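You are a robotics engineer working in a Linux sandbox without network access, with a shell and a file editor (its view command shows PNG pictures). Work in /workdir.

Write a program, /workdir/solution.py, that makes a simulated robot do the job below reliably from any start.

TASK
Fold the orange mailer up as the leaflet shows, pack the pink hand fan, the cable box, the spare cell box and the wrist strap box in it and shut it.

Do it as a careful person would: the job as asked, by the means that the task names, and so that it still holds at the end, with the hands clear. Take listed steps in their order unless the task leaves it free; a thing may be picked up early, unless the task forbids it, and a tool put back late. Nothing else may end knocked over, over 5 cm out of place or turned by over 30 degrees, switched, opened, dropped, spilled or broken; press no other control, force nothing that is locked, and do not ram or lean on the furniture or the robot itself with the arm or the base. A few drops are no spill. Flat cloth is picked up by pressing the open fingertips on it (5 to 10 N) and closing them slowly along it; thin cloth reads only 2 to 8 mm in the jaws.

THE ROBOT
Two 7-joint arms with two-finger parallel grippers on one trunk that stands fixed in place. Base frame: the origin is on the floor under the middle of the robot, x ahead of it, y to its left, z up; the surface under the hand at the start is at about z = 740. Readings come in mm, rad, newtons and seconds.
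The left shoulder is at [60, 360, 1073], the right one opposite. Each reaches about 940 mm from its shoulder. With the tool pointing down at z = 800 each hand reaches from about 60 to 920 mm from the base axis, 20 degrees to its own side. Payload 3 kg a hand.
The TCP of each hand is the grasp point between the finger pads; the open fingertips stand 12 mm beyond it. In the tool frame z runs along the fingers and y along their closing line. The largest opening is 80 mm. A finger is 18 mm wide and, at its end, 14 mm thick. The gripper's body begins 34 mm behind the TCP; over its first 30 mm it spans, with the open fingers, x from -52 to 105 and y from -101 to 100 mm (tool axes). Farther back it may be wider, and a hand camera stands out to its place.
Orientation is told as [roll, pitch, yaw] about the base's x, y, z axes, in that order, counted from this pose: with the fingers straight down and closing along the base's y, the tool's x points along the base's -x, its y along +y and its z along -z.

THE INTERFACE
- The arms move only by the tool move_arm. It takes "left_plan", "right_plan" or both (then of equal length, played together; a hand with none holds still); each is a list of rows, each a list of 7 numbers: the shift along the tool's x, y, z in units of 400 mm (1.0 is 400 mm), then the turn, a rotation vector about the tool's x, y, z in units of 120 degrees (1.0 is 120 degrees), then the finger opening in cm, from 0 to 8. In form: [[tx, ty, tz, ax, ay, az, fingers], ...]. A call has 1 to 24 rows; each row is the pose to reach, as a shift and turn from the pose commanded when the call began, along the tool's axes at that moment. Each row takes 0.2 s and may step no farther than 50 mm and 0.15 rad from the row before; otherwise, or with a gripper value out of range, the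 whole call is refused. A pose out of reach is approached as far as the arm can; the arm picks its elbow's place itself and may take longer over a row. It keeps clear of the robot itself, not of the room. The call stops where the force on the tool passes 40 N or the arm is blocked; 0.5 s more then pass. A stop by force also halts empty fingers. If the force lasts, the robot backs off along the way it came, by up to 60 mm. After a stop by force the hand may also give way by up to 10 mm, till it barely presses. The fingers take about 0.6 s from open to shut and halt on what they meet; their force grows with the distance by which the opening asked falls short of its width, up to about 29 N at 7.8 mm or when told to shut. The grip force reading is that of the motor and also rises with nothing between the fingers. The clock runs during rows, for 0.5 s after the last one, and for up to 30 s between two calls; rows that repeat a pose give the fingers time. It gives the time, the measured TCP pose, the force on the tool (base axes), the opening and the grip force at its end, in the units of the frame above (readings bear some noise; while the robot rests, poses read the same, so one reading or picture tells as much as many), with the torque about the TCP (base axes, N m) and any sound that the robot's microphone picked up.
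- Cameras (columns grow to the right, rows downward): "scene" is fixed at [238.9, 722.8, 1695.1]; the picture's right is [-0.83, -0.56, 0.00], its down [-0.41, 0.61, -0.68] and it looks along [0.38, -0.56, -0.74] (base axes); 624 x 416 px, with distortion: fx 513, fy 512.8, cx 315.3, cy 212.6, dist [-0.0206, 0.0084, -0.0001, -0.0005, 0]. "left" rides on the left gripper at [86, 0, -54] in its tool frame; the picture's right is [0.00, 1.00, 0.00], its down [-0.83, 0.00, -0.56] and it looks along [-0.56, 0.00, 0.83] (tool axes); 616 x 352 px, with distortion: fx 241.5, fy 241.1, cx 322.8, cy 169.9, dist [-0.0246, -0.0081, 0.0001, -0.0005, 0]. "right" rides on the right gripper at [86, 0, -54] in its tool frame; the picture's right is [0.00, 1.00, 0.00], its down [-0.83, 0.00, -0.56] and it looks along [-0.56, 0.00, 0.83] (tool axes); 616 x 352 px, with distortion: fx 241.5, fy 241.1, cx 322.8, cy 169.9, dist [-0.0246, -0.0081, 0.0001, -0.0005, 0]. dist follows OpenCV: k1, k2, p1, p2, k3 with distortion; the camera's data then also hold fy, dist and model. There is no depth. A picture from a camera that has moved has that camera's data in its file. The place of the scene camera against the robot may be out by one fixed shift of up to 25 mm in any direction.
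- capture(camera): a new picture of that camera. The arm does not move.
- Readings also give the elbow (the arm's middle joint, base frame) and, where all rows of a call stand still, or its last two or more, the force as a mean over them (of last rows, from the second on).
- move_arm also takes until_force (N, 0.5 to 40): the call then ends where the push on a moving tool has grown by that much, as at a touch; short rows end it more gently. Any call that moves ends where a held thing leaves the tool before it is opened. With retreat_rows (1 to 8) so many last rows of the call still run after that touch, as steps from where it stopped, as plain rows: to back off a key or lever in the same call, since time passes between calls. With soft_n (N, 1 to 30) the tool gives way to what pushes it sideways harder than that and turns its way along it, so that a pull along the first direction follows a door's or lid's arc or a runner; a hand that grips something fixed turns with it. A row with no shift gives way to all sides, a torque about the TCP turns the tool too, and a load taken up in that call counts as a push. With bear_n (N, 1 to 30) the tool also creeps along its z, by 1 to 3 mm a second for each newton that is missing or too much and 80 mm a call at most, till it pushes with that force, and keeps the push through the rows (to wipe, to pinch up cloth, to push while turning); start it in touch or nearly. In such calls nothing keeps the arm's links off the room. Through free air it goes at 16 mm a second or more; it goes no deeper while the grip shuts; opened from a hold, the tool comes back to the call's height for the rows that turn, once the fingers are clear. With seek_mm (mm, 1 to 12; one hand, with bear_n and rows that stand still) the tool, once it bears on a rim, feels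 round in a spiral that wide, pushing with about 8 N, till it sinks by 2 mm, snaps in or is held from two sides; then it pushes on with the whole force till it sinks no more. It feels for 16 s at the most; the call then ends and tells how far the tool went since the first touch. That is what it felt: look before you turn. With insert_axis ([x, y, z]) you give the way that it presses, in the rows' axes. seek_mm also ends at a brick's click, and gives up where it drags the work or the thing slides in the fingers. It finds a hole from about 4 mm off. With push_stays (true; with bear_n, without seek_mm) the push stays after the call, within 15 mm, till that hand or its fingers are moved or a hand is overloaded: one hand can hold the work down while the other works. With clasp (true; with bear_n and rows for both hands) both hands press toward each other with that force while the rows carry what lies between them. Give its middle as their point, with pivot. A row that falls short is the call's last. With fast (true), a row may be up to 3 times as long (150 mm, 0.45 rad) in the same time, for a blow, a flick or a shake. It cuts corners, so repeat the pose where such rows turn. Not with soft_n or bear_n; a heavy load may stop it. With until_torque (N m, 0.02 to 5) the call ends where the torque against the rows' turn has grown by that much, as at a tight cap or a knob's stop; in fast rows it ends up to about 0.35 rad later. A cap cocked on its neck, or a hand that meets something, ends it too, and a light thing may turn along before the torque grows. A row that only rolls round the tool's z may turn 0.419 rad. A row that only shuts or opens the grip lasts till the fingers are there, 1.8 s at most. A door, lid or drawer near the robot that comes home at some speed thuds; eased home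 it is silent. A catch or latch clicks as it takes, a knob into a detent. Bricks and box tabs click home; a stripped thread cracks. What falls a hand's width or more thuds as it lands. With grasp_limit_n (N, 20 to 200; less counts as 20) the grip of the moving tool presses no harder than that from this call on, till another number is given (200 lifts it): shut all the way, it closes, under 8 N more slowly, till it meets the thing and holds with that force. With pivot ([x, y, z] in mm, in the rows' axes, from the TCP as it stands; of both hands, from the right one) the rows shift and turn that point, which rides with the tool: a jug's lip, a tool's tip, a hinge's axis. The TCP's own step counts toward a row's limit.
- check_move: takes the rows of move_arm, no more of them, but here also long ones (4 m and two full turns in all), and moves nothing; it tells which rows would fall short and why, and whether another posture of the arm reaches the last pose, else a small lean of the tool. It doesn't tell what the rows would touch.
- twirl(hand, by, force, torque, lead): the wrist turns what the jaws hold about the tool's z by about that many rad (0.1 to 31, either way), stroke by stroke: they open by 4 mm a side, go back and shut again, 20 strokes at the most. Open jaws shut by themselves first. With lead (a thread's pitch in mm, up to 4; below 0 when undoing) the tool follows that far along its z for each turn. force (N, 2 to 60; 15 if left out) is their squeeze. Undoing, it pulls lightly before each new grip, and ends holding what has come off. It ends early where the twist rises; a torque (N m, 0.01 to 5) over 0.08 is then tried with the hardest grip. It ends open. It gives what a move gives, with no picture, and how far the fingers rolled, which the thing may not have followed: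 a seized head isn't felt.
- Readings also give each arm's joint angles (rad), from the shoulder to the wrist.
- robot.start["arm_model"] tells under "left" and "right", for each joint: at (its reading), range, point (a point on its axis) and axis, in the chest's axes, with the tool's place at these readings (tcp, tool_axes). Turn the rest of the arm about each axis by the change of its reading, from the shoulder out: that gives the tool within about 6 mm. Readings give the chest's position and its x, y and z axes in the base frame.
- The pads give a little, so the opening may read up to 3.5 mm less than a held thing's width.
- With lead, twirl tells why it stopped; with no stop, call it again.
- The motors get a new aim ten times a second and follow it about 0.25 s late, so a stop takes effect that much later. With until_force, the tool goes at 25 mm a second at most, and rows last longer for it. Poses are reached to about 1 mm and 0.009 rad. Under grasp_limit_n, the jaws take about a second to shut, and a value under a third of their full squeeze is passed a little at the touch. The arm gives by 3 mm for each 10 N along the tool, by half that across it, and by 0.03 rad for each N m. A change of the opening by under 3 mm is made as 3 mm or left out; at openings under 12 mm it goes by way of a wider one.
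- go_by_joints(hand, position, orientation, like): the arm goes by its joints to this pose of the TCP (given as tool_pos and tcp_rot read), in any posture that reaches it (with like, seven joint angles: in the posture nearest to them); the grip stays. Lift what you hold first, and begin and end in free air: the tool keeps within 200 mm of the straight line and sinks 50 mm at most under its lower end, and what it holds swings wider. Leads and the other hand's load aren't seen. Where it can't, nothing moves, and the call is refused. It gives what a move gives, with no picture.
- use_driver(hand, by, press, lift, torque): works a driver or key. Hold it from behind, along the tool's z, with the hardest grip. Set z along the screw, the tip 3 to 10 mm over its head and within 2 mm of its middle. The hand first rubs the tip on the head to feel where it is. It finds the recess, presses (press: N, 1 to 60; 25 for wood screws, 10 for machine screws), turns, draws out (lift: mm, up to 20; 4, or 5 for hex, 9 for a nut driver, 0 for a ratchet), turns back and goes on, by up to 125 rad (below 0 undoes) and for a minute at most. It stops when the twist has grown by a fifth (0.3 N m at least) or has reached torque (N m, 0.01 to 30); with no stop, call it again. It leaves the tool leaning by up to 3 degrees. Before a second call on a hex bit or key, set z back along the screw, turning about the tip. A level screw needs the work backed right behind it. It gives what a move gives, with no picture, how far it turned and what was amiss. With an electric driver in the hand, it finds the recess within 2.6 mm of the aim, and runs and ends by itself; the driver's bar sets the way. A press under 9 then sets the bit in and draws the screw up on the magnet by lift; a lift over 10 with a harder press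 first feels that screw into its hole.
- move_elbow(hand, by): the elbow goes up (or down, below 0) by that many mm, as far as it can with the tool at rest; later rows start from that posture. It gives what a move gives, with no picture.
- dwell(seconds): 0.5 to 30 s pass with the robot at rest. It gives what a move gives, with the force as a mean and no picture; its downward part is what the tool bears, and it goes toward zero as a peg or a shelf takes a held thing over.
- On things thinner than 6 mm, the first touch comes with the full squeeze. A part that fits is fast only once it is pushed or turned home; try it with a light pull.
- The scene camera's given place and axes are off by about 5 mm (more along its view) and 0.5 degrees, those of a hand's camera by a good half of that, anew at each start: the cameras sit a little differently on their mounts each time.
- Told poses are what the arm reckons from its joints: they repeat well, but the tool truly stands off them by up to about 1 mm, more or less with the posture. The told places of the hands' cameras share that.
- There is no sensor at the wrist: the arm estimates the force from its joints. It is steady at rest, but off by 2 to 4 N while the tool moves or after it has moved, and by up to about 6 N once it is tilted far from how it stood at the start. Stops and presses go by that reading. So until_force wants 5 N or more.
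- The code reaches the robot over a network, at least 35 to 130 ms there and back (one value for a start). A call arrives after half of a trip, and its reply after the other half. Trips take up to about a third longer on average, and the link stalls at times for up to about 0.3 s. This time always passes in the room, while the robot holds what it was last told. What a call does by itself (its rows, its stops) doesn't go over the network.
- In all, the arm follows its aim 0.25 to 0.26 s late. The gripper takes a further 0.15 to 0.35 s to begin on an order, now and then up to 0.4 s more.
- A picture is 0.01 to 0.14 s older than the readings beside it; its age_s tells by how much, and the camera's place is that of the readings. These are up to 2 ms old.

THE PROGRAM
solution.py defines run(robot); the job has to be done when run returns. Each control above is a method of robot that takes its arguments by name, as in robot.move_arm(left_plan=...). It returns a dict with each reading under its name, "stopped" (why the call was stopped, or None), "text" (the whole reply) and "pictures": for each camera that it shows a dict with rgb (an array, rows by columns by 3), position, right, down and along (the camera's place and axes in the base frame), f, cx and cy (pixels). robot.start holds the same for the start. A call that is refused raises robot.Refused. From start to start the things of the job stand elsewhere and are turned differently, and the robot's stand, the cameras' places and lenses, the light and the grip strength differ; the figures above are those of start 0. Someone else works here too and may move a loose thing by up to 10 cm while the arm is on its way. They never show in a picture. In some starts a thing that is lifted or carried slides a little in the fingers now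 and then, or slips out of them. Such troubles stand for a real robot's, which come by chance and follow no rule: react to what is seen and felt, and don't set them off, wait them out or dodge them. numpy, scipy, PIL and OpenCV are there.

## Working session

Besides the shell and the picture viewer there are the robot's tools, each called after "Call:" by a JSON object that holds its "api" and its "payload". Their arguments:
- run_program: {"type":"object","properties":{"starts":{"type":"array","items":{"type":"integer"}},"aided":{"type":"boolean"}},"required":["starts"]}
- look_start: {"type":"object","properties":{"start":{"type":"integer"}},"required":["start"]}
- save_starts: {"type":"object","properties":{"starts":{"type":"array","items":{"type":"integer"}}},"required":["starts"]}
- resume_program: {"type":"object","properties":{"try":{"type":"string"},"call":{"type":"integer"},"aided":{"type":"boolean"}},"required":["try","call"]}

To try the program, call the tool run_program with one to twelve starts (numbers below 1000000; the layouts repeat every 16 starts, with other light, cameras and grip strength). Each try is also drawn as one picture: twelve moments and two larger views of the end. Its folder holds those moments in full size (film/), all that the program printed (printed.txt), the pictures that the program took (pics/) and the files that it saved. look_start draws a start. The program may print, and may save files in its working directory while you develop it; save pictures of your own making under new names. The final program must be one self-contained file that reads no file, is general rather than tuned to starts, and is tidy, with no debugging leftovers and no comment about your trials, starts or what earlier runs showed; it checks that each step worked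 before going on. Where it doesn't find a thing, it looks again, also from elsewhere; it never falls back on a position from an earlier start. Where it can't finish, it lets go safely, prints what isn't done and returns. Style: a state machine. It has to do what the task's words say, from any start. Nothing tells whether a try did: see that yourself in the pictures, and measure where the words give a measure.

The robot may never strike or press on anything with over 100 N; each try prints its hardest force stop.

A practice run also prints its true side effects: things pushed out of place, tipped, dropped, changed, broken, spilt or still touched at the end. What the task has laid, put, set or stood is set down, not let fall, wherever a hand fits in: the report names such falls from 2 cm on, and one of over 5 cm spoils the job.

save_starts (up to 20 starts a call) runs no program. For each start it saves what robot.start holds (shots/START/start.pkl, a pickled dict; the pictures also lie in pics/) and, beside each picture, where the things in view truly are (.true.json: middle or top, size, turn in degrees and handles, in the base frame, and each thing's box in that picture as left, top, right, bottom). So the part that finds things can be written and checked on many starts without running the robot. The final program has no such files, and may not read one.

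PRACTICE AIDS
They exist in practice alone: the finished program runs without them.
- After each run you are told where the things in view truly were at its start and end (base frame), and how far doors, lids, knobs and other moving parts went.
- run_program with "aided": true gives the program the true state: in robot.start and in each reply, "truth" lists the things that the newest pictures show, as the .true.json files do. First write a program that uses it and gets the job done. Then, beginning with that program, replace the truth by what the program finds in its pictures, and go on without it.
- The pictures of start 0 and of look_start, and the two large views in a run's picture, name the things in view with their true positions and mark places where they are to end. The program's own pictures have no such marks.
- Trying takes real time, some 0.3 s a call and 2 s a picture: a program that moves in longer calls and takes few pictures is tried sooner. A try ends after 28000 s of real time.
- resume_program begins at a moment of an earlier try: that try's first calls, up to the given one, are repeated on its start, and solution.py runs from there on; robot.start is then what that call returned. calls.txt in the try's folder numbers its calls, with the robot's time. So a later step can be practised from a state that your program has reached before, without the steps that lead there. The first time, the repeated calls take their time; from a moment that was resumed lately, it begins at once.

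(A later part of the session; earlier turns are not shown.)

View /workdir/v/m.png

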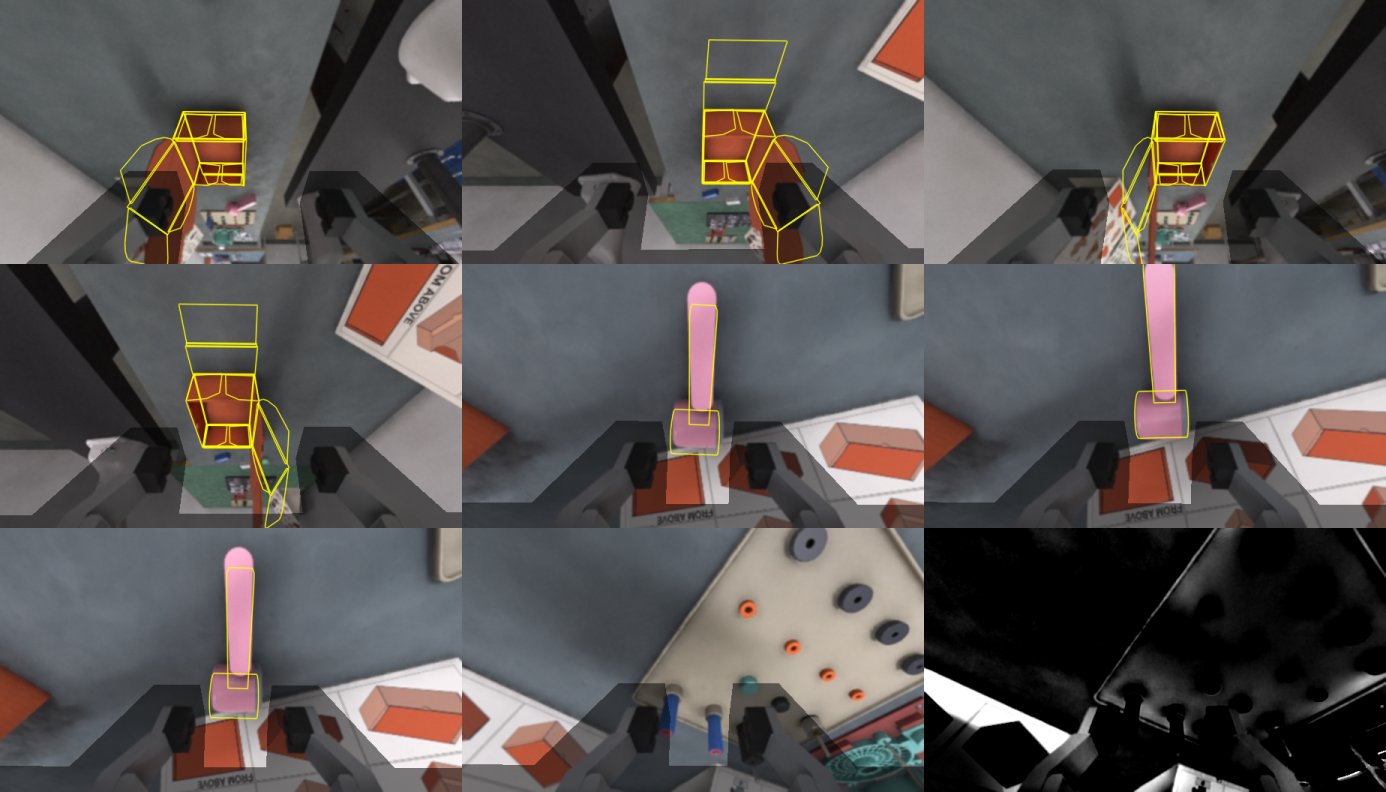

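```bash
cd /workdir; f(){ awk -v a=$2 -v b=$3 '$1+0>=a&&$1+0<=b' runs/$1/log.txt | cut -c1-125; echo; }; f 068_start57 475 488; f 068_start57 511 523; for d in runs/06[458]*; do awk -v d=$d '/^## .*shut/{n=0; on=1} on{n++} on&&n==5{print substr(d,6),$0; on=0}' $d/log.txt; done | cut -c1-90
```

```text
475  l[-286.4,-5.0,186.9]F[1,0,0]g80 
476  l[-183.3,-6.6,130.4]F[2,-2,-1]g80 B=90
478  l[-123.4,-6.6,101.9]F[1,-1,-2]g80 
479  l[-124.1,-5.9,95.9]F[2,-2,-2]g80 
480  l[-125.4,-8.1,86.9]F[3,-1,20]g80 
481  r[-27.6,63.1,318.1]F[1,0,1]g79 
482  r[-27.3,66.7,251.0]F[-1,-1,1]g79 
483  r[-27.0,66.4,250.6]F[0,-1,2]g5 lid=-0
484  r[-27.8,28.5,205.7]F[-1,-1,4]g6 lid=2 tuck=95
485  l[-125.4,-8.2,86.9]F[1,-2,21]g80 r[-27.8,28.5,205.4]F[-2,-1,3]g6 
486  r[-27.3,35.6,232.3]F[0,0,0]g5 tuck=50
487  r[-27.4,35.5,232.3]F[0,0,-1]g30 tuck=46
488  r[-27.0,34.3,307.4]F[-1,-1,-1]g30 M[479,-49,741]-89t0 

512  l[-122.6,-6.8,101.8]F[1,-2,-1]g80 
513  l[-122.6,-6.8,95.9]F[2,-1,-1]g80 
514  l[-124.3,-8.2,87.1]F[0,-1,20]g80 
515  r[-26.7,-1.5,158.9]F[-1,-1,0]g0 
516  r[-26.1,-12.4,138.3]F[0,0,1]g0 lid=59
517  r[-26.0,-12.1,138.6]F[0,0,1]g78 
518  r[-26.3,-47.7,155.3]F[0,-1,0]g75 
519  r[-26.3,-42.6,134.8]F[-2,-7,3]g49 lid=70 tuck=92
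520  r[-26.4,-53.7,117.2]F[3,-14,9]g49 F=91 lid=79 tuck=81
521  r[-25.6,-60.6,127.8]F[-1,-1,1]g71 lid=67 tuck=48
522  r[-25.9,-66.5,93.0]F[1,-1,6]g71 lid=87 tuck=42
523  r[-26.0,-65.9,90.9]F[4,-6,21]g70 tuck=27

064_start28 411  r[119.6,-4.3,95.9]F[0,2,2]g80 
064_start28 440  r[120.3,-4.5,95.8]F[-1,2,2]g80 
064_start29 419  l[-121.6,-2.8,95.3]F[3,-6,1]g80 
065_start34 402  r[122.6,-4.3,95.1]F[0,1,-2]g80 
065_start35 438  l[-119.5,-3.6,95.5]F[0,1,1]g80 
065_start37 466  l[-121.1,-4.7,95.5]F[1,5,-4]g80 
065_start37 471  r[241.6,60.3,326.6]F[0,0,0]g80 
065_start37 481  l[-120.5,-5.6,95.4]F[1,3,-3]g80 
065_start38 427  l[-121.7,-4.1,94.4]F[1,3,0]g80 
065_start39 384  l[-121.0,-3.6,94.7]F[1,-2,3]g80 
065_start43 379  l[-120.7,-4.4,95.4]F[-3,-2,2]g80 
068_start48 519  r[120.9,-5.5,95.5]F[-1,-2,0]g80  rJ3=2.43
068_start49 490  r[120.1,-4.0,95.9]F[1,2,2]g80 
068_start54 463  l[-120.1,-4.3,94.6]F[0,-1,0]g80 
068_start57 479  l[-124.1,-5.9,95.9]F[2,-2,-2]g80 
068_start57 513  l[-122.6,-6.8,95.9]F[2,-1,-1]g80 
068_start57 539  l[-122.6,-6.7,95.9]F[1,-2,-2]g80 
068_start57 565  l[-122.3,-7.4,96.0]F[1,-1,-1]g80 
068_start57 592  l[-123.0,-5.7,95.7]F[2,-2,-1]g80 
068_start57 618  l[-122.2,-5.1,95.9]F[0,-2,0]g80 
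068_start63 490  l[-181.2,-7.2,130.0]F[-2,0,1]g80 
068_start63 506  l[-120.9,-4.6,96.2]F[-2,0,2]g80  lJ3=2.37
068_start68 630  l[-120.0,-5.5,94.9]F[3,-1,-2]g80 
```

```bash
cd /workdir; wc -l dev/*.py
```

```text
    35 dev/arm.py
    87 dev/dbg.py
     2 dev/ed.py
   386 dev/fold.py
   162 dev/job.py
    18 dev/kin.py
    11 dev/lay.py
   127 dev/model.py
    12 dev/mont.py
   265 dev/motion.py
   127 dev/pack.py
   157 dev/plan.py
    83 dev/scene.py
    33 dev/shape.py
    43 dev/shots.py
   245 dev/sight.py
    14 dev/st.py
    13 dev/t1.py
    19 dev/t10.py
    16 dev/t2.py
    18 dev/t3.py
     7 dev/t4.py
    24 dev/t5.py
     6 dev/t6.py
    10 dev/t7.py
    12 dev/t8.py
    11 dev/t9.py
    26 dev/util.py
    62 dev/wrap.py
  2031 total
```

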